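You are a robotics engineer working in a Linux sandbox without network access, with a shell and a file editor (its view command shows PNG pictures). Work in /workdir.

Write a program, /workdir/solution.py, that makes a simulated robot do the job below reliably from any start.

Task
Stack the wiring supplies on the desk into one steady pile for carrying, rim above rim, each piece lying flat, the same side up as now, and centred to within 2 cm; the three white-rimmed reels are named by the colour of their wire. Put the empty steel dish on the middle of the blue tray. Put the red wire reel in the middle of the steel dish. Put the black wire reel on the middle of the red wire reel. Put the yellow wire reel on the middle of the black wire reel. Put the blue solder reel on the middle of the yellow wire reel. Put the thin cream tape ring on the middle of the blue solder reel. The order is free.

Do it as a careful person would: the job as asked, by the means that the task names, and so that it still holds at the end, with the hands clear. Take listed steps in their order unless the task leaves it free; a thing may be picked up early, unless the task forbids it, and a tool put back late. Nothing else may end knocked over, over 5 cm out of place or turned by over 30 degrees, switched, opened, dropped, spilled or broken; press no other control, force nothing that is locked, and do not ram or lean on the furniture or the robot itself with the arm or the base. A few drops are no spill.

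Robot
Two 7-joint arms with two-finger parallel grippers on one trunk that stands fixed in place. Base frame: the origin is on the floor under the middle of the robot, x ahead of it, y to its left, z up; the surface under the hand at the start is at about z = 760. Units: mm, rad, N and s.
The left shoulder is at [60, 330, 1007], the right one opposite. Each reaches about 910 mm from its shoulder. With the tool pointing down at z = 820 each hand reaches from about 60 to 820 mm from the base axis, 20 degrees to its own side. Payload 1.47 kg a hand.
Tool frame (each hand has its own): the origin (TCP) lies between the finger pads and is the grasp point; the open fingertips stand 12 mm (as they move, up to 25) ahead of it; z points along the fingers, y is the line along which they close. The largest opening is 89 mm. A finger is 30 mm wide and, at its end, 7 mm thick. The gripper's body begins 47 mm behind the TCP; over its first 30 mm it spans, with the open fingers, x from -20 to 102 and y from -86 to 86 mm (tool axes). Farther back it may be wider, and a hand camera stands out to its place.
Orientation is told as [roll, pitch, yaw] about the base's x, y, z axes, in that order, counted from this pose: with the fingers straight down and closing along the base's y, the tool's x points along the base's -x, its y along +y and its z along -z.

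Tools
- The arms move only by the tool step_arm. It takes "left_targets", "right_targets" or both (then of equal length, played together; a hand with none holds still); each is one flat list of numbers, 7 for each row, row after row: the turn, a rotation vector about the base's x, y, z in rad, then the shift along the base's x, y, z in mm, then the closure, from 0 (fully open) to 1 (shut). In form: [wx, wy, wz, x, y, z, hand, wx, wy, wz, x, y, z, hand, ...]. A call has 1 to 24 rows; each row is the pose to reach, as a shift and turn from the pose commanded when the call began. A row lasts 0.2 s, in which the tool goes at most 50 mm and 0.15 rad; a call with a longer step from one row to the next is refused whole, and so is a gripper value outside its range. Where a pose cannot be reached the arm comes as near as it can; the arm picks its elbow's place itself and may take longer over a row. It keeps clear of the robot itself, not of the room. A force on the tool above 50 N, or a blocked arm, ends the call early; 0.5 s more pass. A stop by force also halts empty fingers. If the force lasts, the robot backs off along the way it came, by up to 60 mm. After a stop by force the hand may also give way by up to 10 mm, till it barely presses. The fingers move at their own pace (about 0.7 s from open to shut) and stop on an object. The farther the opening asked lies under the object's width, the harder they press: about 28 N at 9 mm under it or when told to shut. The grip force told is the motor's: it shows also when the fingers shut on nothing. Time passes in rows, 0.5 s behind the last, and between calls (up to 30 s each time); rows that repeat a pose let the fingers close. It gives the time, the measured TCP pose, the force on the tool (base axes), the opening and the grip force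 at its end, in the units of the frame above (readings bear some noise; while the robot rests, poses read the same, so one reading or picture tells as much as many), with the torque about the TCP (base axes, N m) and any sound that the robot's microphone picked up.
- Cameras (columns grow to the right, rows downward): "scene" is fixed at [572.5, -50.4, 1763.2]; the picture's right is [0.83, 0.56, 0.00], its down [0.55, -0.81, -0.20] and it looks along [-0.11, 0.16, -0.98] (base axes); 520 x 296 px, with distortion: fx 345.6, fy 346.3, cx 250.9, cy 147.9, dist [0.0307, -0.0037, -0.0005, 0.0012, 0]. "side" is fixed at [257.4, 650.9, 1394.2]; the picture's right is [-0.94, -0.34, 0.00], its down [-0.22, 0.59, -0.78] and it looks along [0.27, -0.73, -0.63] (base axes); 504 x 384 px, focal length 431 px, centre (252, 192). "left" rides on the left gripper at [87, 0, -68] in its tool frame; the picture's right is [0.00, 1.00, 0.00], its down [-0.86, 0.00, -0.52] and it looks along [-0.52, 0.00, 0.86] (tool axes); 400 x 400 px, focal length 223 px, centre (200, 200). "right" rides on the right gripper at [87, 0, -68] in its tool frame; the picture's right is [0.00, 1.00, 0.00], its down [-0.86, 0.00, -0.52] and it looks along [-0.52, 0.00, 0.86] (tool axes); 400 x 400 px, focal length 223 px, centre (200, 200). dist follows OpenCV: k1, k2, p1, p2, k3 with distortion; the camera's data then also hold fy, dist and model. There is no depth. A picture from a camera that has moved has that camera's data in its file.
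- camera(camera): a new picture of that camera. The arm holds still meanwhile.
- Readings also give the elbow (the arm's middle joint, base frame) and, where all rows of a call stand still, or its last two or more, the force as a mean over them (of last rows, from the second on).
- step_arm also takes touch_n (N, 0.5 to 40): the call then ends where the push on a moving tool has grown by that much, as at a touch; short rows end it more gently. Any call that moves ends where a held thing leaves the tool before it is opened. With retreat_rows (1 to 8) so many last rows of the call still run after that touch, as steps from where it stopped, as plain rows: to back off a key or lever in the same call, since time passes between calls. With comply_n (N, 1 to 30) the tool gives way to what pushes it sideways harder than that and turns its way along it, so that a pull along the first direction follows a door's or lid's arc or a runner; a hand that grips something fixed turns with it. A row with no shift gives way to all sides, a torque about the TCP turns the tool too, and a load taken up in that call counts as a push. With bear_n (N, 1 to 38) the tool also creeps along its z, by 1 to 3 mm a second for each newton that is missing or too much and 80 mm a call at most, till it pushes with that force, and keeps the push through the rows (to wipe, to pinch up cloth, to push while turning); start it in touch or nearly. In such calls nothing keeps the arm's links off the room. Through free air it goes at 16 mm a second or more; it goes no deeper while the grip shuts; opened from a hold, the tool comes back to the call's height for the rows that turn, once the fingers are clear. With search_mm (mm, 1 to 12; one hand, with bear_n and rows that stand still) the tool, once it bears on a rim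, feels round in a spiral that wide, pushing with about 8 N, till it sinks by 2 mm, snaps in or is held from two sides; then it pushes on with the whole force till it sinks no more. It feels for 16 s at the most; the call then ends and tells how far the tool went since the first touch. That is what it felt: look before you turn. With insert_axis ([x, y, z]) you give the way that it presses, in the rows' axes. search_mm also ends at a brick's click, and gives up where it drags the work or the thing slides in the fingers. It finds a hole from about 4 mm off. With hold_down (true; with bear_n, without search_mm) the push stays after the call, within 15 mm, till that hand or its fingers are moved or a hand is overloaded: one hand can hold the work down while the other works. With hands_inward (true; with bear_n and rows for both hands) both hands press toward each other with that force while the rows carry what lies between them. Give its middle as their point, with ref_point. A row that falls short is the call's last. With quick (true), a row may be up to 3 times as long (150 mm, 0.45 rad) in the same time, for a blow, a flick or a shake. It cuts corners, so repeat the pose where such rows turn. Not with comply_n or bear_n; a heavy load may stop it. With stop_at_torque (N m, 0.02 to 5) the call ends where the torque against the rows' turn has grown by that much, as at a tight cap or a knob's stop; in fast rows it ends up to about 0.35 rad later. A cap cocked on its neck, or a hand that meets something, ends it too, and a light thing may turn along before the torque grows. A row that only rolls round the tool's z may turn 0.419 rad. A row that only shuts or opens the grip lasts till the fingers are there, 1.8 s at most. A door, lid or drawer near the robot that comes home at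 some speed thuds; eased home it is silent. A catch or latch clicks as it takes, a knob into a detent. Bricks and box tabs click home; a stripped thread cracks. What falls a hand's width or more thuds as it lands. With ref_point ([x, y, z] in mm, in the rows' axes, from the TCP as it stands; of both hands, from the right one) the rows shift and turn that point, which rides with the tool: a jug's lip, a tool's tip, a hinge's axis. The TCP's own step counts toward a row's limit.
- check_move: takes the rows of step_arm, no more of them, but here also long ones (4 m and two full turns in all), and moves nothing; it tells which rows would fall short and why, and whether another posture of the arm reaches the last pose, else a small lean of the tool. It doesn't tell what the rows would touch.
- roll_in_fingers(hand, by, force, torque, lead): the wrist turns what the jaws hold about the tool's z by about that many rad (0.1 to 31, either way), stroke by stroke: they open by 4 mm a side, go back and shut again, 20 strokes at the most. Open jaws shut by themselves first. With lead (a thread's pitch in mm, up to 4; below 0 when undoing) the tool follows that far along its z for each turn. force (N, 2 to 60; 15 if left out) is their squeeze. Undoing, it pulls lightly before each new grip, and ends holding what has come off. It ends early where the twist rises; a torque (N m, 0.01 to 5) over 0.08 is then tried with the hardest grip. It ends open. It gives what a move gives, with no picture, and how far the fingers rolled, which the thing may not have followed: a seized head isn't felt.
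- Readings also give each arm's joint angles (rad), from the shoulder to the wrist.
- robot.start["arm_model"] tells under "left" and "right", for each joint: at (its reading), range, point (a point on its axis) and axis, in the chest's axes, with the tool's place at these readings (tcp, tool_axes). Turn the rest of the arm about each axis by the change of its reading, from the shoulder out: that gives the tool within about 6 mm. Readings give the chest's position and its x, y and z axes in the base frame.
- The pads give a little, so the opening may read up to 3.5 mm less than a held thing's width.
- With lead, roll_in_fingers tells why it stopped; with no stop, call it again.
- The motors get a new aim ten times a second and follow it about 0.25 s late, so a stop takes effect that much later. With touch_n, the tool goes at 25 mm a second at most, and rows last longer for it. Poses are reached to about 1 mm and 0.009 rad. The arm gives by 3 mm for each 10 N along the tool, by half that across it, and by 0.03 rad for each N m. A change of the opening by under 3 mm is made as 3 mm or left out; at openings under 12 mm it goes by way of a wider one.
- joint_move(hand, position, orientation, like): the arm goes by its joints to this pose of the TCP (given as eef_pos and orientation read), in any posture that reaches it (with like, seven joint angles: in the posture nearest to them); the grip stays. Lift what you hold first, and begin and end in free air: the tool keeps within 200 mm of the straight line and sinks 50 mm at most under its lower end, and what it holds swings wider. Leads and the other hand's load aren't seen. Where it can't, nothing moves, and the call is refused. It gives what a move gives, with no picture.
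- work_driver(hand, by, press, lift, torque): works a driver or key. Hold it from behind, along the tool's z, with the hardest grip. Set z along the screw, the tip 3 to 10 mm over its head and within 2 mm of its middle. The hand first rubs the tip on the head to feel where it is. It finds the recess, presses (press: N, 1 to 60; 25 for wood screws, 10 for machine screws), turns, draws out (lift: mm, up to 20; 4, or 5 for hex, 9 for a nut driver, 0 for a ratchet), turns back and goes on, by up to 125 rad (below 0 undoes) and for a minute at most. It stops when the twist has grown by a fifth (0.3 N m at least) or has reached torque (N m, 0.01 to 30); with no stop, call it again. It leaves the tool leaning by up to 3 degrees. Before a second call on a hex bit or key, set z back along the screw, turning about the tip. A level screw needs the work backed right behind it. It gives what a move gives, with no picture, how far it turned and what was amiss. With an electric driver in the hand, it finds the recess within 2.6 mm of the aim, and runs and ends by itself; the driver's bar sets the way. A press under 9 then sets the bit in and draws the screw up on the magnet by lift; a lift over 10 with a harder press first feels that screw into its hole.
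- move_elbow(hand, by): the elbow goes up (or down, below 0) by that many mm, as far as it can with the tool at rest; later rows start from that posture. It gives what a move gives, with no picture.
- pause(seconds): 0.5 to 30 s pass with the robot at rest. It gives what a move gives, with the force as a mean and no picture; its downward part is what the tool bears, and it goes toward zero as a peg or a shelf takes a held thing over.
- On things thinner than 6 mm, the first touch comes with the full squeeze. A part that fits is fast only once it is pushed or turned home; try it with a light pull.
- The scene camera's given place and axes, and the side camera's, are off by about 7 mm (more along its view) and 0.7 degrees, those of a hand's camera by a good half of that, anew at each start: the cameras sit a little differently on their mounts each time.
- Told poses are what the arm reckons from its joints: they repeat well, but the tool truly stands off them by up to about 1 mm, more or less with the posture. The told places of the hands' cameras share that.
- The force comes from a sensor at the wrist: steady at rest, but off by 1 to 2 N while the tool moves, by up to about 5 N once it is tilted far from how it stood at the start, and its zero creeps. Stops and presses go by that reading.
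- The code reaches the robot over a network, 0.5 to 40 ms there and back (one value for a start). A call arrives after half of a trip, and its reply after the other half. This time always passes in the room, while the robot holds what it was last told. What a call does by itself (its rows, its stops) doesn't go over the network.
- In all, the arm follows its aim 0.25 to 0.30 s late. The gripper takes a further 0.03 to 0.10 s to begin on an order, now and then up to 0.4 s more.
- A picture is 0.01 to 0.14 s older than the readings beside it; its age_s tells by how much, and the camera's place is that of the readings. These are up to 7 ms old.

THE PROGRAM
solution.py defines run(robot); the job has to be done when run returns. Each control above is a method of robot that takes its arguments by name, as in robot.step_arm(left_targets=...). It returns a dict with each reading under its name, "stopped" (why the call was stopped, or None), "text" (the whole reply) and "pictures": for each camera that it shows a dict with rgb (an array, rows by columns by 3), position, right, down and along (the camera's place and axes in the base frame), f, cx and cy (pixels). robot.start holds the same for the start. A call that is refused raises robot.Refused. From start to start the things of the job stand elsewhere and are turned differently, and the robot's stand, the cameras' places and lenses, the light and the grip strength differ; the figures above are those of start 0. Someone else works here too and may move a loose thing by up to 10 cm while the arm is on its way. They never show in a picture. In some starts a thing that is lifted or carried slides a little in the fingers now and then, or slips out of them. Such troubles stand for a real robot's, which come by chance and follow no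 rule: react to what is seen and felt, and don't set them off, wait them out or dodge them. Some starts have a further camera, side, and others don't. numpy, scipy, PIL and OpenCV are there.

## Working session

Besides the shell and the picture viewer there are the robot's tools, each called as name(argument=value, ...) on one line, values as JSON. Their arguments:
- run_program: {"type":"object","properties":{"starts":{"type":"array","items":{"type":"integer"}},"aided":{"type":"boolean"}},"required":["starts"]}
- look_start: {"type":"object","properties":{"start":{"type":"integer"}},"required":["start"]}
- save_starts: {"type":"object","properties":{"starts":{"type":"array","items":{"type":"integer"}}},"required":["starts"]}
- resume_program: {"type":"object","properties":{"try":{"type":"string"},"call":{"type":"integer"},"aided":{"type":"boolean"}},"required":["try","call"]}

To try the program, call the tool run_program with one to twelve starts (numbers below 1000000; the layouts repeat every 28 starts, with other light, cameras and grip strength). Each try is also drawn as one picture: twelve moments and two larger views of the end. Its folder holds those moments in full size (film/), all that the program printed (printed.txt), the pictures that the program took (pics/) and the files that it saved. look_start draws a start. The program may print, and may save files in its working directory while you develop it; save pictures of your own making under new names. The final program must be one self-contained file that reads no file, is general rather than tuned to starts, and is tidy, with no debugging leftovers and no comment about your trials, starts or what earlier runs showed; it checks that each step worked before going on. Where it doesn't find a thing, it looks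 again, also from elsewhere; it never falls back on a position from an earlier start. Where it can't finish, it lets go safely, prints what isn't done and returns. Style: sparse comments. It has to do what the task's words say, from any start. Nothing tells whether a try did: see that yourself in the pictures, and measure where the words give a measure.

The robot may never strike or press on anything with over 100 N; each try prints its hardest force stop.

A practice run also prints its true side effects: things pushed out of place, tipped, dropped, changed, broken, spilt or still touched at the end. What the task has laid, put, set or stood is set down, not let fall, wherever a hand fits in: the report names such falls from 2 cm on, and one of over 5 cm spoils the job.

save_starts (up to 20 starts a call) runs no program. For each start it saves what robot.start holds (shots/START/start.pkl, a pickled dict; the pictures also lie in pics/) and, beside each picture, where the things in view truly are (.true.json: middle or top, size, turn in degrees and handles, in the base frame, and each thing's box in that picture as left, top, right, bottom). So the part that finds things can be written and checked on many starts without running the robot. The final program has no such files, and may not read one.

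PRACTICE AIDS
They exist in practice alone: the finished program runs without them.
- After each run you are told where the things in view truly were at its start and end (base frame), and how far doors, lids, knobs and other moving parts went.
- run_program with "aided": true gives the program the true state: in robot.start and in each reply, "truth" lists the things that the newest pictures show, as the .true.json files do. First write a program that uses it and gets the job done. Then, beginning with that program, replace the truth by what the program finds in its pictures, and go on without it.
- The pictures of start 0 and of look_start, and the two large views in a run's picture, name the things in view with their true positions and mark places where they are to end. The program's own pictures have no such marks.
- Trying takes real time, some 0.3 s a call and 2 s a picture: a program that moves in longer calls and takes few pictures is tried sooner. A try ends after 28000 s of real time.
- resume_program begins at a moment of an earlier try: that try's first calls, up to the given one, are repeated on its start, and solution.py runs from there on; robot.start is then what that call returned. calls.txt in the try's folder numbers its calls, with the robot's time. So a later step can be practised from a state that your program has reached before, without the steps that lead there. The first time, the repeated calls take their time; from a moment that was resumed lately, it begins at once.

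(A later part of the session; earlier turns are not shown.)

```bash
cd /workdir; cat dev/p1.py dev/p2.py
```

```text
"""Stack the wiring supplies on the blue tray.

Units are mm and N. A hand's pose is [x, y, z, yaw, lean, roll], with the angles in degrees.
"""
from collections import namedtuple
from contextlib import suppress
from copy import copy
from functools import lru_cache
from heapq import heappop, heappush
from itertools import permutations, product

import cv2
import numpy as np
from scipy.optimize import least_squares
from scipy.spatial import cKDTree
from scipy.spatial.transform import Rotation

DESK = 760.0
UP = np.array([0.0, 0.0, 1.0])
TOOL_DOWN = np.diag([-1.0, 1.0, -1.0])
CAMERA = np.array([87.0, 0.0, -68.0])
WIDEST = 88.9
REACH = 638.0
SURVEYED = 430
AMPLE = 25.0
TIGHT = 7.0

# seat: height of the surface that bears the next piece; bite: the fingertips' depth below the top
Piece = namedtuple("Piece", "name kind radius height seat bite")
TRAY = Piece("blue tray", "tray", 79.0, 20.0, 4.0, 0.0)
DISH = Piece("steel dish", "dish", 40.5, 32.0, 4.0, 14.0)
RED = Piece("red wire reel", "reel", 32.0, 32.0, 32.0, 9.0)
BLACK = Piece("black wire reel", "reel", 32.0, 32.0, 32.0, 24.0)
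YELLOW = Piece("yellow wire reel", "reel", 32.0, 32.0, 32.0, 24.0)
SOLDER = Piece("blue solder reel", "solder", 27.0, 26.0, 26.0, 20.0)
TAPE = Piece("tape ring", "tape", 16.5, 5.0, 5.0, 4.0)
ORDER = (TRAY, DISH, RED, BLACK, YELLOW, SOLDER, TAPE)
PILED_TOP = {piece: DESK + piece.height + sum(p.seat for p in ORDER[:i]) for i, piece in enumerate(ORDER)}
WIRE = {RED: (0.29, 0.08), BLACK: (0.02, 0.04), YELLOW: (0.08, 0.32)}
TRAY_HALF = np.array([65.0, 45.0])


class Setback(Exception):
    """A step did not work out; the weight tells how much of the patience that takes."""

    def __init__(self, message, weight=1):
        super().__init__(message)
        self.weight = weight


class Slip(Setback):
    def __init__(self, piece, place):
        super().__init__(f"the {piece.name} slipped out of the fingers")
        self.piece, self.place = piece, place


# ---------------------------------------------------------------- geometry

def turn(vector):
    return Rotation.from_rotvec(vector).as_matrix()


def attitude(poses):
    """The tool's axes; a positive lean lowers the hand camera."""
    return Rotation.from_euler("ZYX", poses[..., 3:] * [1, -1, 1], degrees=True).as_matrix() @ TOOL_DOWN


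def angles_of(tool, near_yaw):
    angles = Rotation.from_matrix(tool @ TOOL_DOWN).as_euler("ZYX", degrees=True) * [1, -1, 1]
    angles[..., 0] = near_yaw + (angles[..., 0] - near_yaw + 180) % 360 - 180
    return angles


def shifted(poses, shift):
    poses = np.array(poses, float)
    poses[..., :3] += shift
    return poses


def withdrawn(poses, height):
    """Back along the fingers, by so much in height."""
    axis = attitude(poses)[..., 2]
    return shifted(poses, axis * height / axis[..., 2:])


def wrist(poses):
    return poses[..., :3] - 247 * attitude(poses)[..., 2]


def between(start, goal, pace, turning=7.0):
    count = max(np.linalg.norm(goal[:3] - start[:3]) / pace, np.linalg.norm(goal[3:] - start[3:]) / turning)
    return np.linspace(start, goal, int(count) + 2)


def at(point, z):
    return np.array([point[0], point[1], z], float)


def gap(a, b):
    return np.linalg.norm(np.asarray(a)[..., :2] - np.asarray(b)[..., :2], axis=-1)


def circle(radius, count=48):
    angles = np.arange(count) * 2 * np.pi / count
    return radius * np.stack([np.cos(angles), np.sin(angles), 0 * angles], 1)


def outline(piece, count=72):
    """Points of a piece's top edge about its middle, and their outward normals."""
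    if piece.kind != "tray":
        return circle(piece.radius, count), circle(1.0, count)
    points, normals = [], []
    for axis, sign in ((0, 1), (1, 1), (0, -1), (1, -1)):
        span = TRAY_HALF[1 - axis] - 9
        for along in np.linspace(-span, span, count // 4):
            normals.append(sign * np.eye(3)[axis])
            points.append(normals[-1] * TRAY_HALF[axis] + along * np.eye(3)[1 - axis])
    return np.array(points), np.array(normals)


def tip_reach(opening):
    """How far the fingertips stand ahead of the TCP; they swing on 55 mm links."""
    return np.sqrt(55.0 ** 2 - (opening / 2 - 8.9) ** 2) - 30.0


def hand_boxes(opening):
    """The gripper as boxes [x0, x1, y0, y1, z0, z1] in tool axes; the camera sees the first seven."""
    half, tip = opening / 2, tip_reach(opening)
    side = [[-15.5, 15.5, half, half + 8, tip - 12, tip],
            [-16, 16, half, half + 13, tip - 50, tip - 10],
            [-16, 16, 0.8 * half + 2, 50 + 0.8 * half, tip - 95, tip - 45]]
    mirrored = [[x0, x1, -y1, -y0, z0, z1] for x0, x1, y0, y1, z0, z1 in side]
    body = [[-24, 24, -52, 52, -75, -46], [-31, 31, -52, 52, -110, -75], [-37, 37, -49, 49, -150, -110],
            [-58, -30, -18, 18, -116, -80], [76, 108, -18, 18, -97, -63], [30, 80, -8, 8, -125, -88]]
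    return np.array(side + mirrored + body, float)


def box_points(box, pitch):
    grid = np.meshgrid(*[np.linspace(lo, hi, int((hi - lo) / pitch) + 2) for lo, hi in box.reshape(3, 2)])
    points = np.stack(grid, -1).reshape(-1, 3)
    return points[((points == box[0::2]) | (points == box[1::2])).any(1)]


def hand_points(opening, pitch=16):
    flange = [circle(38, 14) + z * UP for z in range(-160, -290, -20)]
    return np.vstack([box_points(box, 8 if box[5] > 10 else pitch) for box in hand_boxes(opening)] + flange)


def fingertips(pose, opening):
    return pose[:3] + np.vstack([box_points(box, 5) for box in hand_boxes(opening)[[0, 3]]]) @ attitude(pose).T


class Sighting:
    """A piece's pose: the middle of its top edge, and its axes."""

    def __init__(self, piece, top, axes=np.eye(3)):
        self.piece, self.top, self.axes = piece, np.array(top, float), axes
        self.quality = self.shown = 0.0

    def world(self, points):
        return self.top + points @ self.axes.T

    def surface(self):
        rim = outline(self.piece, 64 if self.piece is TRAY else 32)[0]
        wall = [rim - depth * UP for depth in np.linspace(0, self.piece.height, 4)]
        lid = [rim[::2] * share for share in (0.35, 0.7) if self.piece is not TRAY]
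        return self.world(np.vstack(wall + lid))

    def in_hand(self, pose):
        tool = attitude(pose)
        return Sighting(self.piece, (self.top - pose[:3]) @ tool, tool.T @ self.axes)

    def in_room(self, pose):
        tool = attitude(pose)
        return Sighting(self.piece, pose[:3] + tool @ self.top, tool @ self.axes)

    @property
    def foot(self):
        return self.top - self.piece.height * self.axes[:, 2]

    @property
    def seat(self):
        return self.foot + self.piece.seat * self.axes[:, 2]

    @property
    def tilt(self):
        return float(np.degrees(np.arccos(min(1.0, self.axes[2, 2]))))


# ---------------------------------------------------------------- finding the pieces

class View:
    """One picture of a hand camera, with what the hand hides masked out."""

    def __init__(self, picture, pose, opening, mount=None):
        self.rgb = picture["rgb"].astype(np.float32)
        self.told = np.array(picture["position"]), np.array([picture[k] for k in ("right", "down", "along")])
        self.focal = np.array([picture["f"], picture.get("fy", picture["f"])])
        self.centre = np.array([picture["cx"], picture["cy"]]) - 0.5
        self.matrix = np.block([[np.diag(self.focal), self.centre[:, None]], [UP]])
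        if picture.get("dist") is not None:
            self.rgb = cv2.undistort(self.rgb, self.matrix, np.array(picture["dist"], float))
        self.pose, self.opening = pose, opening
        red, green, blue = cv2.split(cv2.GaussianBlur(self.rgb, (0, 0), 0.6))
        self.pale, self.blue = np.sqrt(red + 4) / 16, (green - red) / (green + red + 30)
        self.blue -= np.median(self.blue)
        self.cues = {TRAY: np.minimum(self.blue, 0.15), SOLDER: np.sqrt(blue + 4) / 10 - self.pale}
        self.calibrate(mount)

    def mounted(self, mount):
        position, axes = self.told
        return position + mount[:3] @ axes, turn(mount[3:]) @ axes

    def calibrate(self, mount):
        self.position, self.axes = self.mounted(np.zeros(6) if mount is None else mount)
        self.open = np.ones(self.rgb.shape[:2], np.float32)
        for box in hand_boxes(self.opening)[:7]:
            self.hide(self.pose[:3] + box_points(box, 200) @ attitude(self.pose).T, 14 if mount is None else 2)

    def hide(self, points, border=2):
        if ((points - self.position) @ self.axes[2]).min() > 5:
            hull = cv2.convexHull(np.round(self.project(points)).astype(np.int32))
            cv2.fillConvexPoly(self.open, hull, 0)
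            cv2.polylines(self.open, [hull], True, 0, 2 * border)

    def without(self, pieces):
        view = copy(self)
        view.open = self.open.copy()
        for seen in pieces:
            view.hide(seen.surface())
        return view

    def project(self, points, placed=None):
        position, axes = placed or (self.position, self.axes)
        local = (points - position) @ axes.T
        return local[..., :2] / np.maximum(local[..., 2:], 1e-3) * self.focal + self.centre

    def sampler(self, points):
        pixels = self.project(points).astype(np.float32).reshape(-1, points.shape[-2], 2).clip(-9, 9999)
        return lambda image: cv2.remap(image, pixels, None, cv2.INTER_LINEAR).reshape(points.shape[:-1] + image.shape[2:])

    def visible(self, points):
        return self.sampler(points)(self.open) > 0.99

    def values(self, image, points):
        """The picture's values at those of the points that show."""
        sample = self.sampler(points)
        return sample(image)[sample(self.open) > 0.99]

    def pixel_size(self, point):
        return float(np.linalg.norm(point - self.position) / self.focal[0])

    def cue(self, piece):
        return self.cues.get(piece, self.pale)


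def level_grid(middle, z, half, pitch):
    steps = np.arange(-half, half + pitch, pitch)
    return np.stack(np.broadcast_arrays(middle[0] + steps[None, :], middle[1] + steps[:, None], z), -1)


def edge_offsets(view, seen, span, least_pixels):
    """Search across a piece's outline for its edge.

    A row for each point of the outline: whether it shows, whether it has an edge, the edge's offset,
    the size of a pixel, and how far a shift or turn of the piece would move the outline there.
    """
    piece = seen.piece
    points, normals = outline(piece)
    size = view.pixel_size(seen.top)
    span, step = max(span, least_pixels * size), np.full(len(points), max(size, 0.8))
    offsets = np.arange(-span, span + 1e-6, 0.25 * size)
    toward = (view.position - seen.world(points)) @ seen.axes
    facing = toward[:, 2] > 0.15 * np.linalg.norm(toward, axis=1)
    slope = (toward * normals).sum(1) / np.maximum(toward[:, 2], 1)

    def across(shift):
        reach = offsets + shift[:, None]
        return view.sampler(seen.world(points[:, None] + reach[..., None] * normals[:, None]))(view.cue(piece))

    if piece is TRAY:
        points = points + np.maximum(0, piece.height * slope - 3)[:, None] * normals
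    if piece is TAPE:
        points, band = points - 1.5 * normals - 2.5 * UP, 1.5 + 2.5 * np.abs(slope)
        inner, step = np.maximum(band - step, 0), band + step
        response = np.minimum(across(inner) - across(step), across(-inner) - across(-step))
    elif piece is DISH:
        points, step = points - 0.6 * normals, 0.8 + step
        response = across(0 * step) - 0.7 * across(step) - 0.3 * across(-step)
    else:
        response = across(-step) - across(step)
    margin = step[:, None] * normals
    shown = facing & view.visible(seen.world(points + 1.3 * margin)) & view.visible(seen.world(points - margin))
    best = (response * (1 - 0.4 * (offsets / span) ** 2)).argmax(1)
    strong = response[np.arange(len(best)), best] > (0.02 if piece is DISH else 0.035)
    outward = normals - slope[:, None] * UP
    return np.c_[shown, shown & strong, offsets[best], np.full(len(best), size), outward, np.cross(points, outward) / 30]


def refine(views, seen, free=False, span=4.0):
    """Fit the outline to the pictures: in its plane or, if free, also in height and tilt."""
    piece = seen.piece
    unknowns = [0, 1, 5] if piece is TRAY else [0, 1, 2, 3, 4] if free else [0, 1]
    for reach in ((span, 3), (span, 3), (span / 2, 2), (1.5, 1.5)):
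        table = np.vstack([edge_offsets(view, seen, *reach) for view in views])
        shown, edges = table[:, 0], table[table[:, 1] > 0]
        if len(edges) < 10:
            return Sighting(piece, seen.top, seen.axes)
        offsets, sizes, design = edges[:, 2], edges[:, 3], edges[:, 4:][:, unknowns]
        weights, step = np.ones(len(edges)), np.zeros(6)
        for _ in range(6):
            normal = design.T * weights
            step[unknowns] = np.linalg.solve(normal @ design + 0.02 * np.eye(len(unknowns)), normal @ offsets)
            errors = offsets - design @ step[unknowns]
            weights = 1 / (1 + (errors / (0.6 * sizes + 0.2)) ** 2)
        seen = Sighting(piece, seen.world(step[:3]), seen.axes @ turn(step[3:] / 30))
    seen.shown = shown.mean()
    seen.quality = (np.abs(errors) < 0.8 * sizes + 0.5).sum() / max(shown.sum(), 24)
    return seen


def looks_right(view, seen):
    """Check the colours of the top face against the kind of piece."""
    def level(image, radii, share=50):
        values = view.values(image, seen.world(np.vstack([circle(radius, 24) for radius in radii])))
        return np.percentile(values, share) if len(values) > 3 else np.nan

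    piece = seen.piece
    if piece is TRAY:
        return np.percentile(np.r_[view.values(view.blue, seen.world(0.9 * outline(TRAY)[0])), 0], 30) > 0.1
    if piece is SOLDER:
        blue = view.rgb[..., 2]
        return level(view.blue, (21, 24), 30) > 0.1 and level(blue, (4,), 25) < 0.8 * level(blue, (22,))
    if piece is DISH:
        return level(view.blue, (15,)) < 0.1
    if piece is TAPE:
        return level(view.blue, (15,)) < 0.1 and level(view.pale, (5, 9)) < level(view.pale, (15,)) - 0.05
    face = level(view.pale, (14, 26), 15)
    even = face > max(0.45, 0.75 * level(view.pale, (14, 26)))
    return even and level(view.blue, (14, 26)) < 0.1 and level(view.pale, (4, 6), 20) < 0.9 * face


def candidates(view, piece, z, around, within, least_score):
    """Rough places where the picture has edges like those of the piece, lying level with its top at height z."""
    pitch = {TRAY: 4.0, DISH: 1.5, TAPE: 1.5}.get(piece, 2.0)
    grid = level_grid(around, z, within + piece.radius + 8, pitch)
    sample = view.sampler(grid)
    flat = cv2.GaussianBlur(sample(view.cue(piece)), (0, 0), 0.8)
    shown = cv2.erode((sample(view.open) > 0.99).astype(np.uint8), np.ones((3, 3), np.uint8))
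    slope = np.stack([cv2.Sobel(flat, cv2.CV_32F, 1, 0), cv2.Sobel(flat, cv2.CV_32F, 0, 1)]) / 8
    slope *= shown / np.maximum(np.hypot(*slope), 0.012)

    points, normals = outline(piece, 96)
    if piece in (DISH, TAPE):
        inner = 4 if piece is TAPE else 3
        points, normals = np.vstack([points + normals, points - inner * normals]), np.vstack([1.3 * normals, -0.7 * normals])
    half = int(piece.radius / pitch) + 3
    spins = [turn(angle * UP) for angle in np.radians(np.arange(0, 180, 6 if piece is TRAY else 180))]
    scores = np.zeros((len(spins),) + flat.shape, np.float32)
    for (i, spin), axis in product(enumerate(spins), (0, 1)):
        cells = np.round(points @ spin.T / pitch).astype(int) + half
        kernel = np.zeros((2 * half + 1, 2 * half + 1), np.float32)
        np.add.at(kernel, (cells[:, 1], cells[:, 0]), -(normals @ spin.T)[:, axis] / len(points))
        scores[i] += cv2.filter2D(slope[axis], -1, kernel, borderType=cv2.BORDER_CONSTANT)
    score, spin = scores.max(0), scores.argmax(0)

    for _ in range(6):
        row, column = np.unravel_index(score.argmax(), score.shape)
        if score[row, column] < least_score:
            break
        cv2.circle(score, (int(column), int(row)), int(0.5 * piece.radius / pitch), 0, -1)
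        yield Sighting(piece, grid[row, column], spins[spin[row, column]])


def convincing(views, fits, around, within, least_quality, least_shown):
    found = []
    for seen in sorted(fits, key=lambda seen: -seen.quality * seen.shown):
        if seen.quality > least_quality and seen.shown > least_shown and gap(seen.top, around) < within:
            if all(gap(seen.top, other.top) > seen.piece.radius for other in found):
                found += [seen] if all(looks_right(view, seen) for view in views) else []
    return found


def detect(view, piece, z, around=None, within=380.0, least_shown=0.55):
    """The level pieces of this kind whose top edge is at height z, the best first."""
    if around is None:
        around = view.position + view.axes[2] * 200
    fits = [refine([view], rough, span=8 if piece is TRAY else 3.5)
            for rough in candidates(view, piece, z, around, within, least_shown / 2)]
    return convincing([view], fits, around, within, 0.65, least_shown)


def confirm(view, expected, within):
    """The pieces of this kind near an expected one; right at its place, a poorer fit will do."""
    there = convincing([view], [refine([view], expected)], expected.top, 8, 0.5, 0.35)
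    return there + ([] if expected.tilt else detect(view, expected.piece, expected.top[2], expected.top, within, 0.45))


def as_it_lies(views, level):
    """A level sighting, or the piece's fitted pose if that is clearly tilted or raised."""
    if level.piece is TAPE:
        return level
    seen = refine(views, refine(views, level, True, 6), True)
    askew = seen.tilt > 7 or abs(seen.top[2] - level.top[2]) > 7
    return seen if askew and seen.quality > refine(views, level).quality else level


def read_pile(view, around):
    """The tray and the highest piece, the ring aside, that lies piled on it, as seen from above; or None."""
    for count, piece in reversed(list(enumerate(ORDER[:-1], 1))):
        for top in detect(view, piece, PILED_TOP[piece], around, 150, 0.4 if piece is TRAY else 0.55):
            rest = view.without([Sighting(lower, at(top.top, PILED_TOP[lower])) for lower in ORDER[1:count]])
            for tray in detect(rest, TRAY, PILED_TOP[TRAY], top.top, 36, 0.3):
                return tray, top
    return None


def detect_anyhow(views, piece, around, within, supports):
    """The pieces of this kind, level or leaning on something, on which several views agree."""
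    fits = []
    seats = [other.seat[2] for other in supports if gap(other.top, around) < within]
    for view, z in product(views, {DESK + 4, DESK + 24, max([z for z in seats if z > DESK + 36], default=DESK + 4)}):
        for rough in candidates(view, piece, z + piece.height, around, within, 0.15):
            for spin in np.vstack([np.zeros(3), circle(0.45, 6)]):
                fit = refine(views, refine(views, Sighting(piece, rough.top, turn(spin)), True, 9), True)
                under = [other for other in supports if gap(other.top, fit.top) < min(other.piece.radius, TRAY_HALF[1])]
                seat = max([other.seat[2] for other in under], default=DESK)
                if fit.tilt < 7 and abs(fit.foot[2] - seat) < 6:
                    fit = refine(views, Sighting(piece, at(fit.top, seat + piece.height)))
                fits += [fit] if fit.foot[2] > DESK - 1 and fit.tilt < 55 else []
    return convincing(views, fits, around, within, 0.75, 0.65)


def wire_colour(views, seen):
    """How red and how yellow the wire between a reel's flanges is; None if it doesn't show."""
    colours = []
    for view in views:
        toward = (view.position - seen.top) @ seen.axes
        if np.hypot(*toward[:2]) > 0.52 * toward[2]:
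            angles = np.arctan2(toward[1], toward[0]) + np.linspace(-0.6, 0.6, 9)
            wall = np.array([[26 * np.cos(a), 26 * np.sin(a), -depth] for a in angles for depth in (22, 24, 26, 27)])
            wire, face = [view.values(view.rgb, seen.world(points)) for points in (wall, circle(20, 24))]
            if len(wire) > 26 and len(face) > 5:
                colour = -np.diff(np.median(wire, 0) / np.median(face, 0))
                colours.append(colour / max(1.0, np.linalg.norm(colour) / 0.35))
    return np.median(colours, 0) if colours else None


def colour_misfit(piece, colour):
    return 0.15 if colour is None else np.linalg.norm(colour - WIRE[piece])


def grouped_sightings(views, piece):
    """The (view, sighting) pairs of a kind of piece on the desk, by place, the best supported place first."""
    def support(group):
        return sum((seen.quality * seen.shown) ** 4 for _, seen in group)

    pairs = [(view, seen) for view in views for seen in detect(view, piece, DESK + piece.height)]
    groups = []
    for pair in sorted(pairs, key=lambda pair: pair[0].pixel_size(pair[1].top)):
        group = next((group for group in groups if gap(group[0][1].top, pair[1].top) < 16), None)
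        if group:
            group.append(pair)
        else:
            groups.append([pair])
    return sorted((group for group in groups if support(group) > 0.6), key=support, reverse=True)


def merged(piece, group):
    weights = [(seen.quality * seen.shown / view.pixel_size(seen.top)) ** 4 for view, seen in group]
    top = np.average([seen.top for _, seen in group], 0, weights)
    return Sighting(piece, top, group[int(np.argmax(weights))][1].axes)


def identify(views, wanted):
    """Where each of the wanted pieces lies on the desk, as far as the views show it."""
    found = {}
    reels = [piece for piece in wanted if piece in WIRE]
    groups = grouped_sightings(views, RED)[:len(reels)] if reels else []
    colours = [wire_colour([view for view, _ in group], merged(RED, group)) for group in groups]
    names = min(permutations(reels, len(groups)), key=lambda names: sum(map(colour_misfit, names, colours)))
    for piece, group in zip(names, groups):
        found[piece] = merged(piece, group)
    for piece in (piece for piece in (SOLDER, TRAY, DISH, TAPE) if piece in wanted):
        for seen in (merged(piece, group) for group in grouped_sightings(views, piece)):
            if all(gap(seen.top, other.top) > 40 for other in found.values()):
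                found[piece] = seen
                break
    return found


def solve_mounts(views_by_hand):
    """Correct each hand camera's mount so that all views agree on where the reels are."""
    hand_of = {view: i for i, views in enumerate(views_by_hand) for view in views}
    groups = [group for piece, count in ((RED, 3), (SOLDER, 1), (DISH, 1)) for group in grouped_sightings(hand_of, piece)[:count]]
    marks = [(view, i, seen.top[2], view.project(seen.top))
             for i, group in enumerate(groups) for view, seen in group if seen.shown * seen.quality > 0.75]
    spread = np.tile([3.0, 3.0, 6.0, 0.006, 0.006, 0.006], len(views_by_hand))

    def errors(x):
        mounts, places = (x[:len(spread)] * spread).reshape(-1, 6), x[len(spread):].reshape(-1, 2)
        misses = [view.project(at(places[i], z), view.mounted(mounts[hand_of[view]])) - pixel for view, i, z, pixel in marks]
        misses = np.ravel(misses) / 0.5
        return np.r_[misses / (1 + (misses / 2) ** 2) ** 0.25, x[:len(spread)]]

    guess = np.r_[0 * spread, np.ravel([group[0][1].top[:2] for group in groups])]
    return (least_squares(errors, guess).x[:len(spread)] * spread).reshape(-1, 6)
```

```bash
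cd /workdir; cat dev/p3.py dev/p4.py
```

```text
# ---------------------------------------------------------------- finding what is in the way

def depth_points(view, neighbours):
    """Plane-sweep stereo: the points off the desk on which a picture and its neighbours agree."""
    def grey(other):
        return cv2.GaussianBlur(np.sqrt(other.rgb.mean(2) + 4), (0, 0), 0.7)

    def mean(image):
        return cv2.blur(image, (7, 7))

    def agreement(plane):
        first, second = np.zeros_like(own), np.zeros_like(own)
        for other, picture in zip(neighbours, pictures):
            warp = other.matrix @ other.axes @ (view.axes.T + np.outer(view.position - other.position, plane)) @ unproject
            seen = cv2.warpPerspective(picture, warp, own.shape[::-1], flags=cv2.INTER_LINEAR | cv2.WARP_INVERSE_MAP)
            seen_mean = mean(seen)
            match = 2 * (mean(own * seen) - own_mean * seen_mean) / (own_spread + mean(seen * seen) - seen_mean ** 2)
            match -= 0.15 * np.abs(own_mean - seen_mean)
            first, second = np.maximum(first, match), np.maximum(second, np.minimum(first, match))
        return (first + second) / 2

    own, pictures = grey(view), [grey(other) * other.open for other in neighbours]
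    own_mean, unproject = mean(own), np.linalg.inv(view.matrix)
    own_spread = mean(own * own) - own_mean ** 2 + 0.004
    nearness = np.linspace(1 / 560, 1 / 130, 100)
    on_desk = np.maximum(*[agreement(view.axes[:, 2] / (z - view.position[2])) for z in (DESK, DESK + 5)])
    best, layer = np.maximum(0.7, on_desk + 0.12), np.zeros(own.shape, np.int16)
    for i, near in enumerate(nearness):
        match = agreement(near * UP)
        layer[match > best] = i
        best = np.maximum(best, match)
    layer[cv2.erode(view.open, np.ones((7, 7))) < 1] = 0
    cv2.filterSpeckles(layer, 0, 30, 1)
    rows, columns = np.nonzero(layer)
    rays = np.stack([columns, rows, np.ones(len(rows))], 1) @ unproject.T @ view.axes
    return view.position + rays / nearness[layer[rows, columns], None]


def thinned(points, pitch=5.0):
    return np.unique(np.round(points / pitch), axis=0) * pitch


def apart_from(points, pieces, margin):
    for seen in pieces:
        points = points[(gap(points, seen.top) > seen.piece.radius + margin) | (points[:, 2] > seen.top[2] + 2 * margin)]
    return points


def standing_things(sweeps, pieces):
    """Points of whatever rises from the desk or hangs over it, from rows of neighbouring views."""
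    clouds = []
    for views in sweeps:
        for i in range(1, len(views) - 1):
            points = depth_points(views[i], views[max(0, i - 2):i] + views[i + 1:i + 3])
            clouds.append(thinned(points[(points[:, 2] > DESK + 13) & (points[:, 2] < DESK + 260)], 2.5))
    points = np.vstack(clouds)
    votes = sum(cKDTree(cloud).query(points, distance_upper_bound=5)[0] < 5 for cloud in clouds)
    points = apart_from(points[votes >= 2], pieces, 14)
    near = cKDTree(points).query_ball_point(points, 7.0)
    points = thinned(np.array([points[indices].mean(0) for indices in near]), 2.0)
    # Unseen space counts as filled: under low things, and behind high ones.
    low, high = points[points[:, 2] < DESK + 120], points[points[:, 2] >= DESK + 120]
    below = np.vstack([low - depth * UP for depth in range(8, 120, 8)])
    behind = np.vstack([high + high * [1, 1, 0] / gap(high, [0, 0])[:, None] * depth for depth in range(12, 60, 12)])
    return np.vstack([points, thinned(below[below[:, 2] > DESK], 3.0), thinned(behind, 8.0)])


def lying_things(views, pieces, standing):
    """Points of pale flat things on the desk, such as sachets and leads."""
    grid = level_grid([600, 0], DESK + 2, 420, 3.0)
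    bright, total = np.zeros(grid.shape[:2]), np.zeros(grid.shape[:2])
    for view in views:
        clear = view.open.copy()
        for pixel in thinned(view.project(standing[standing[:, 2] < DESK + 120]).clip(-9, 999), 4).astype(int).tolist():
            cv2.circle(clear, pixel, 7, 0, -1)
        sample = view.sampler(grid)
        pale, shown = sample(view.pale), (sample(clear) > 0.99) & (gap(grid, view.position) < 330)
        if shown.any():
            bright += shown & (pale > np.median(pale[shown]) + 0.22)
            total += shown
    return apart_from(grid[bright > 0.6 * total], pieces, 5)


class Obstacles:
    def __init__(self, *clouds):
        self.tree = cKDTree(np.vstack([np.full((1, 3), 1e4), *clouds]))

    def distance(self, points, limit=AMPLE):
        return np.minimum(self.tree.query(points, distance_upper_bound=limit)[0], limit)

    def clearance(self, shape, poses, limit=AMPLE):
        """The room round a shape in tool axes, at each pose; the desk counts for all but the fingers."""
        points = poses[:, None, :3] + shape @ attitude(poses).transpose(0, 2, 1)
        over_desk = points[:, shape[:, 2] < -45, 2].min(1) - DESK
        return np.minimum(self.distance(points, limit).min(1), over_desk)


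class Floor:
    """The desk seen from above."""

    def __init__(self, standing, lying):
        self.standing = Obstacles(thinned(standing[standing[:, 2] < DESK + 120] * [1, 1, 0], 3.0))
        self.lying = Obstacles(lying * [1, 1, 0])

    def hazard(self, piece, places):
        """From 0, where a piece has bare desk under it, to 1 over a thing that would tip it if it fell."""
        limit = piece.radius + 12
        standing, lying = [(limit - things.distance(places * [1, 1, 0], limit)) / 12 for things in (self.standing, self.lying)]
        return np.maximum(standing.clip(0, 1), 0.3 * lying.clip(0, 1))


# ---------------------------------------------------------------- the arms

class Hand:
    def __init__(self, robot, name):
        self.robot, self.name = robot, name
        self.side = 1 if name == "left" else -1
        self.shoulder = np.array([60.0, 330.0 * self.side, 1007.0])
        self.pose, self.asked, self.mount, self.load = np.zeros(6), WIDEST, None, None
        self.failed_poses, self.cramped, self.fumbled = [], True, False
        # The yaw is counted beyond half a turn, in step with the last joint.
        self.pose[3] = self.side * (np.degrees(robot.start[name + "_joint angles"][-1]) + 180)
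        self.note(robot.start)

    def note(self, reply):
        tool = Rotation.from_euler("xyz", reply[self.name + "_orientation"]).as_matrix() @ TOOL_DOWN
        self.pose = np.r_[reply[self.name + "_eef_pos"], angles_of(tool, self.pose[3])]
        self.opening = reply[self.name + "_width"]

    def look(self):
        view = View(self.robot.camera(camera=self.name)["pictures"][self.name], self.pose, self.opening, self.mount)
        if self.load:
            self.measure_load(view)
        return view

    def measure_load(self, view):
        """See how far the piece has slid down in the fingers, and mask it out of the view."""
        def merit(fit):
            shift = (fit.top - expected.top) @ expected.axes
            return fit.quality - 0.05 * np.hypot(*shift[:2]) + 0.008 * shift[2]

        piece, expected = self.load.piece, self.load.in_room(self.pose)
        best = max((refine([view], Sighting(piece, expected.world(-down * UP), expected.axes), span=5)
                    for down in np.arange(0, piece.bite - 1, 1.5)), key=merit)
        if merit(best) > 0.6:
            down = (expected.top - best.top) @ expected.axes[:, 2]
            self.load.top = self.load.world(-down * UP) if down > 2 else self.load.top
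            self.load.top[1] = np.clip(best.in_hand(self.pose).top[1], -2, 2)
        view.hide(self.load.in_room(self.pose).surface())

    def holds(self, piece):
        return abs(self.opening - 2 * piece.radius + 1) < 4

    def play(self, poses, **guard):
        origin, closure = self.pose, 1 - self.asked / WIDEST
        for first in range(0, len(poses), 24):
            part = poses[first:first + 24]
            turns = Rotation.from_matrix(attitude(part) @ attitude(origin).T).as_rotvec()
            rows = np.hstack([turns, part[:, :3] - origin[:3], np.full((len(part), 1), closure)])
            reply = self.robot.step_arm(**{self.name + "_targets": rows.ravel().tolist()}, **guard)
            self.note(reply)
            if self.load and reply["stopped"]:
                self.note(self.robot.pause(seconds=0.5))
            if self.load and not self.holds(self.load.piece):
                piece, self.load = self.load.piece, None
                raise Slip(piece, self.pose[:3])
            if reply["stopped"]:
                return reply["stopped"]
            origin = part[-1]
        return None

    def move(self, *poses, paces=(12.0,)):
        legs = zip((self.pose,) + poses, poses, paces * len(poses))
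        stopped = self.play(np.vstack([np.vstack([between(a, b, pace)[1:], b]) for a, b, pace in legs] + [poses[-1]]))
        if stopped or np.linalg.norm(self.pose - poses[-1]) > 6:
            self.failed_poses.append(poses[-1])
            self.cramped = True
            raise Setback(f"the {self.name} hand didn't arrive ({stopped or 'out of reach'})", weight=9 if stopped else 1)

    def feel(self, *poses, force=3.0, pace=2.0):
        """Move slowly through the poses; tells whether a touch came first."""
        legs = [between(a, b, pace)[1:] for a, b in zip((self.pose,) + poses, poses)]
        return bool(self.play(np.vstack(legs), touch_n=force))

    def rise(self, by):
        self.move(shifted(self.pose, by * UP), paces=(8.0,))

    def set_opening(self, opening):
        opening = min(opening, WIDEST)
        if opening != self.asked:
            self.asked = opening
            self.play(np.tile(self.pose, (3, 1)))

    def raise_elbow(self):
        with suppress(self.robot.Refused):
            self.note(self.robot.move_elbow(hand=self.name, by=150))
        self.cramped = False

    def let_go(self):
        self.rise(0.7)
        piece, self.load = self.load.piece, None
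        self.set_opening(2 * piece.radius + 14)
        self.rise(piece.bite + 25)

    def put_straight_down(self):
        self.feel(np.r_[at(self.pose, DESK), self.pose[3:]], pace=5.0)
        self.let_go()

    def stretch(self, poses):
        """The distance that upper arm and forearm have to span."""
        axis, arm = attitude(poses)[..., 2], wrist(poses) - self.shoulder
        along = (arm * axis).sum(-1)
        return np.hypot(along, np.sqrt((arm ** 2).sum(-1) - along ** 2) - 76)

    def awkwardness(self, poses):
        """A cost in mm of clearance; infinite beyond the arm's reach, the last joint's range or the surveyed desk."""
        arm = poses[:, :3] - self.shoulder
        winding = self.side * (poses[:, 3] - np.degrees(np.arctan2(arm[:, 1], arm[:, 0])))
        stretch = self.stretch(poses)
        cost = 0.2 * np.hypot(poses[:, 4], poses[:, 5]) + 0.015 * np.abs(winding - 50) + 0.1 * np.maximum(30 - winding, 0)
        cost += 0.2 * np.maximum(stretch - 625, 0) + 0.01 * gap(poses, self.shoulder)
        for pose in self.failed_poses:
            cost[np.linalg.norm((poses - pose) * [0.3, 0.3, 0.1, 1, 1, 1], axis=1) < 18] += 30
        return np.where((stretch < REACH) & (winding > 15) & (winding < 320) & (np.abs(poses[:, 1]) < SURVEYED), cost, np.inf)

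    def attitudes(self, leans=(0,), rolls=(0,), pitch=10):
        return np.array([(0, 0, 0, self.side * yaw, lean, roll)
                         for yaw, lean, roll in product(range(-90, 370, pitch), leans, rolls)], float)

    def shape(self):
        points = hand_points(self.opening)
        return np.vstack([points, self.load.surface()]) if self.load else points

    def route(self, goal, obstacles, floor):
        """Two waypoints for a way to the goal that keeps clear, and a load low and over bare desk; or None."""
        start, shape = self.pose, self.shape()
        ends = np.array([start, goal])
        room_at_ends = obstacles.clearance(shape, ends)

        @lru_cache(None)
        def lack(a, b, coarseness=1):
            poses = between(np.array(a), np.array(b), 9.0 * coarseness, 4.0 * coarseness)
            if self.stretch(poses).max() > REACH + 6:
                return np.inf
            wanted = (room_at_ends - 2 + 0.06 * np.linalg.norm(poses[:, None, :3] - ends[:, :3], axis=2)).min(1)
            return max(0.0, (np.minimum(wanted, AMPLE - 3) - obstacles.clearance(shape, poses)).max())

        if self.load:
            lowest = self.load.in_room(start).surface()[:, 2].min()
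            level = start[2] + max(0.0, DESK + (25 if self.load.piece is TAPE else 38) - lowest)
        else:
            level = max(start[2], goal[2], DESK + 70)
        detours = np.vstack([np.zeros(3), circle(45, 8), circle(100, 8), circle(180, 8)])
        ways = []
        for out, back in product(detours, detours):
            way = np.array([start, shifted(start, out), shifted(goal, back), goal])
            detour = np.linalg.norm([out, back])
            if self.load:
                track = np.linspace(way[:-1, :3], way[1:, :3], 24)
                detour += 8 * floor.hazard(self.load.piece, track).mean(0) @ gap(way[:-1], way[1:])
            for rise in (0, 25, 55, 100, 160):
                way[1:3, 2] = level + rise
                length = np.linalg.norm(np.diff(way[:, :3], axis=0), axis=1).sum()
                ways.append((length + detour + rise * (3 if self.load else 1), way.copy()))
        least, best = max(4.0, min(room_at_ends.min(), AMPLE - 3) - 4), None
        for _, way in sorted(ways, key=lambda option: option[0]):
            a, b, c, d = map(tuple, way)
            if all(lack(*leg, coarseness) < least - 1 for coarseness in (5, 1) for leg in ((a, b), (c, d), (b, c))):
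                least, best = max(lack(*leg, 1) for leg in ((a, b), (c, d), (b, c))), way[1:3]
            if least <= 1 or lack.cache_info().misses > 1500:
                break
        return best


Choice = namedtuple("Choice", "hand pose room")


def choose(options, opening, hard, soft=None, shifts=((0, 0, 0),)):
    """Of each hand's poses, the one with the most room; soft obstacles only count close to the fingertips."""
    shape = hand_points(opening)
    ranked = [(cost, hand, pose) for hand, poses in options for cost, pose in zip(hand.awkwardness(poses), poses)]
    best, top_score = Choice(None, None, 0.0), -np.inf
    for cost, hand, pose in sorted(ranked, key=lambda option: option[0]):
        if AMPLE + 12 - cost <= top_score or cost == np.inf:
            break
        sweep = shifted(np.tile(pose, (len(shifts), 1)), shifts)
        if hand.stretch(sweep).max() > REACH + 3:
            continue
        room = hard.clearance(shape, sweep).min()
        score = room - cost - (50 if room < TIGHT else 0)
        score += 1.5 * soft.distance(fingertips(pose, opening), 8).min() if soft else 12
        if score > top_score:
            best, top_score = Choice(hand, pose, room), score
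    return best


def grasp_poses(seen, poses):
    """Put the fingertips round a piece, at these attitudes to it; of leaning fingers, their low corners."""
    piece, inset = seen.piece, np.sign(poses[:, 4]) * np.minimum(7.5 + 0.22 * np.abs(poses[:, 4]), 14)
    tips = np.stack(np.broadcast_arrays(inset, 0, tip_reach(2 * piece.radius)), 1)
    corner = (15.5 - np.abs(inset)) * np.abs(np.sin(np.radians(poses[:, 4])))
    places = np.outer(corner - piece.bite, UP) - np.einsum("nij,nj->ni", attitude(poses), tips)
    poses = np.c_[seen.world(places), angles_of(seen.axes @ attitude(poses), poses[:, 3])]
    return poses[[fingertips(pose, 2 * piece.radius)[:, 2].min() > DESK for pose in poses]] if seen.tilt else poses


def corner_heading(poses):
    """The level direction in which the lowest corner of the fingers points."""
    tool = attitude(poses)
    heading = np.einsum("...ij,...j->...i", tool[..., :2, :2], -np.sign(tool[..., 2, :2]))
    return heading / np.linalg.norm(heading, axis=-1, keepdims=True)


def hook_poses(place, poses):
    """Put a corner of the shut fingers into a ring."""
    tool = attitude(poses)
    downhill = -np.sign(tool[:, 2, :2])
    inner, corner = [np.einsum("nij,nj->ni", tool, np.c_[downhill * half, np.full(len(poses), tip_reach(0))])
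                     for half in ([11.5, 3.5], [15.5, 7.0])]
    return np.c_[place[:2] - inner[:, :2], DESK + 1 - corner[:, 2], poses[:, 3:]]


def look_poses(point, height, poses, aside):
    """Put the camera so high over a point, which it sees that far aside (a tangent) from its middle column."""
    tool = attitude(poses)
    ray = tool @ [-0.25, aside, 1]
    return np.c_[point + ray * height / ray[:, 2:] - tool @ CAMERA, poses[:, 3:]]


def setting_pose(load, spot, pose):
    """The pose near this attitude that puts the held piece level with its foot on the spot."""
    axis = load.in_room(pose).axes[:, 2]
    levelling = turn(np.cross(axis, UP) * np.arccos(min(1.0, axis[2])) / max(np.hypot(*axis[:2]), 1e-9))
    angles = angles_of(levelling @ attitude(pose), pose[3])
    pose = np.r_[0, 0, 0, pose[3], angles[1] if abs(angles[1] - pose[4]) > 3 else pose[4], pose[5]]
    return shifted(pose, spot - load.in_room(pose).foot)
```

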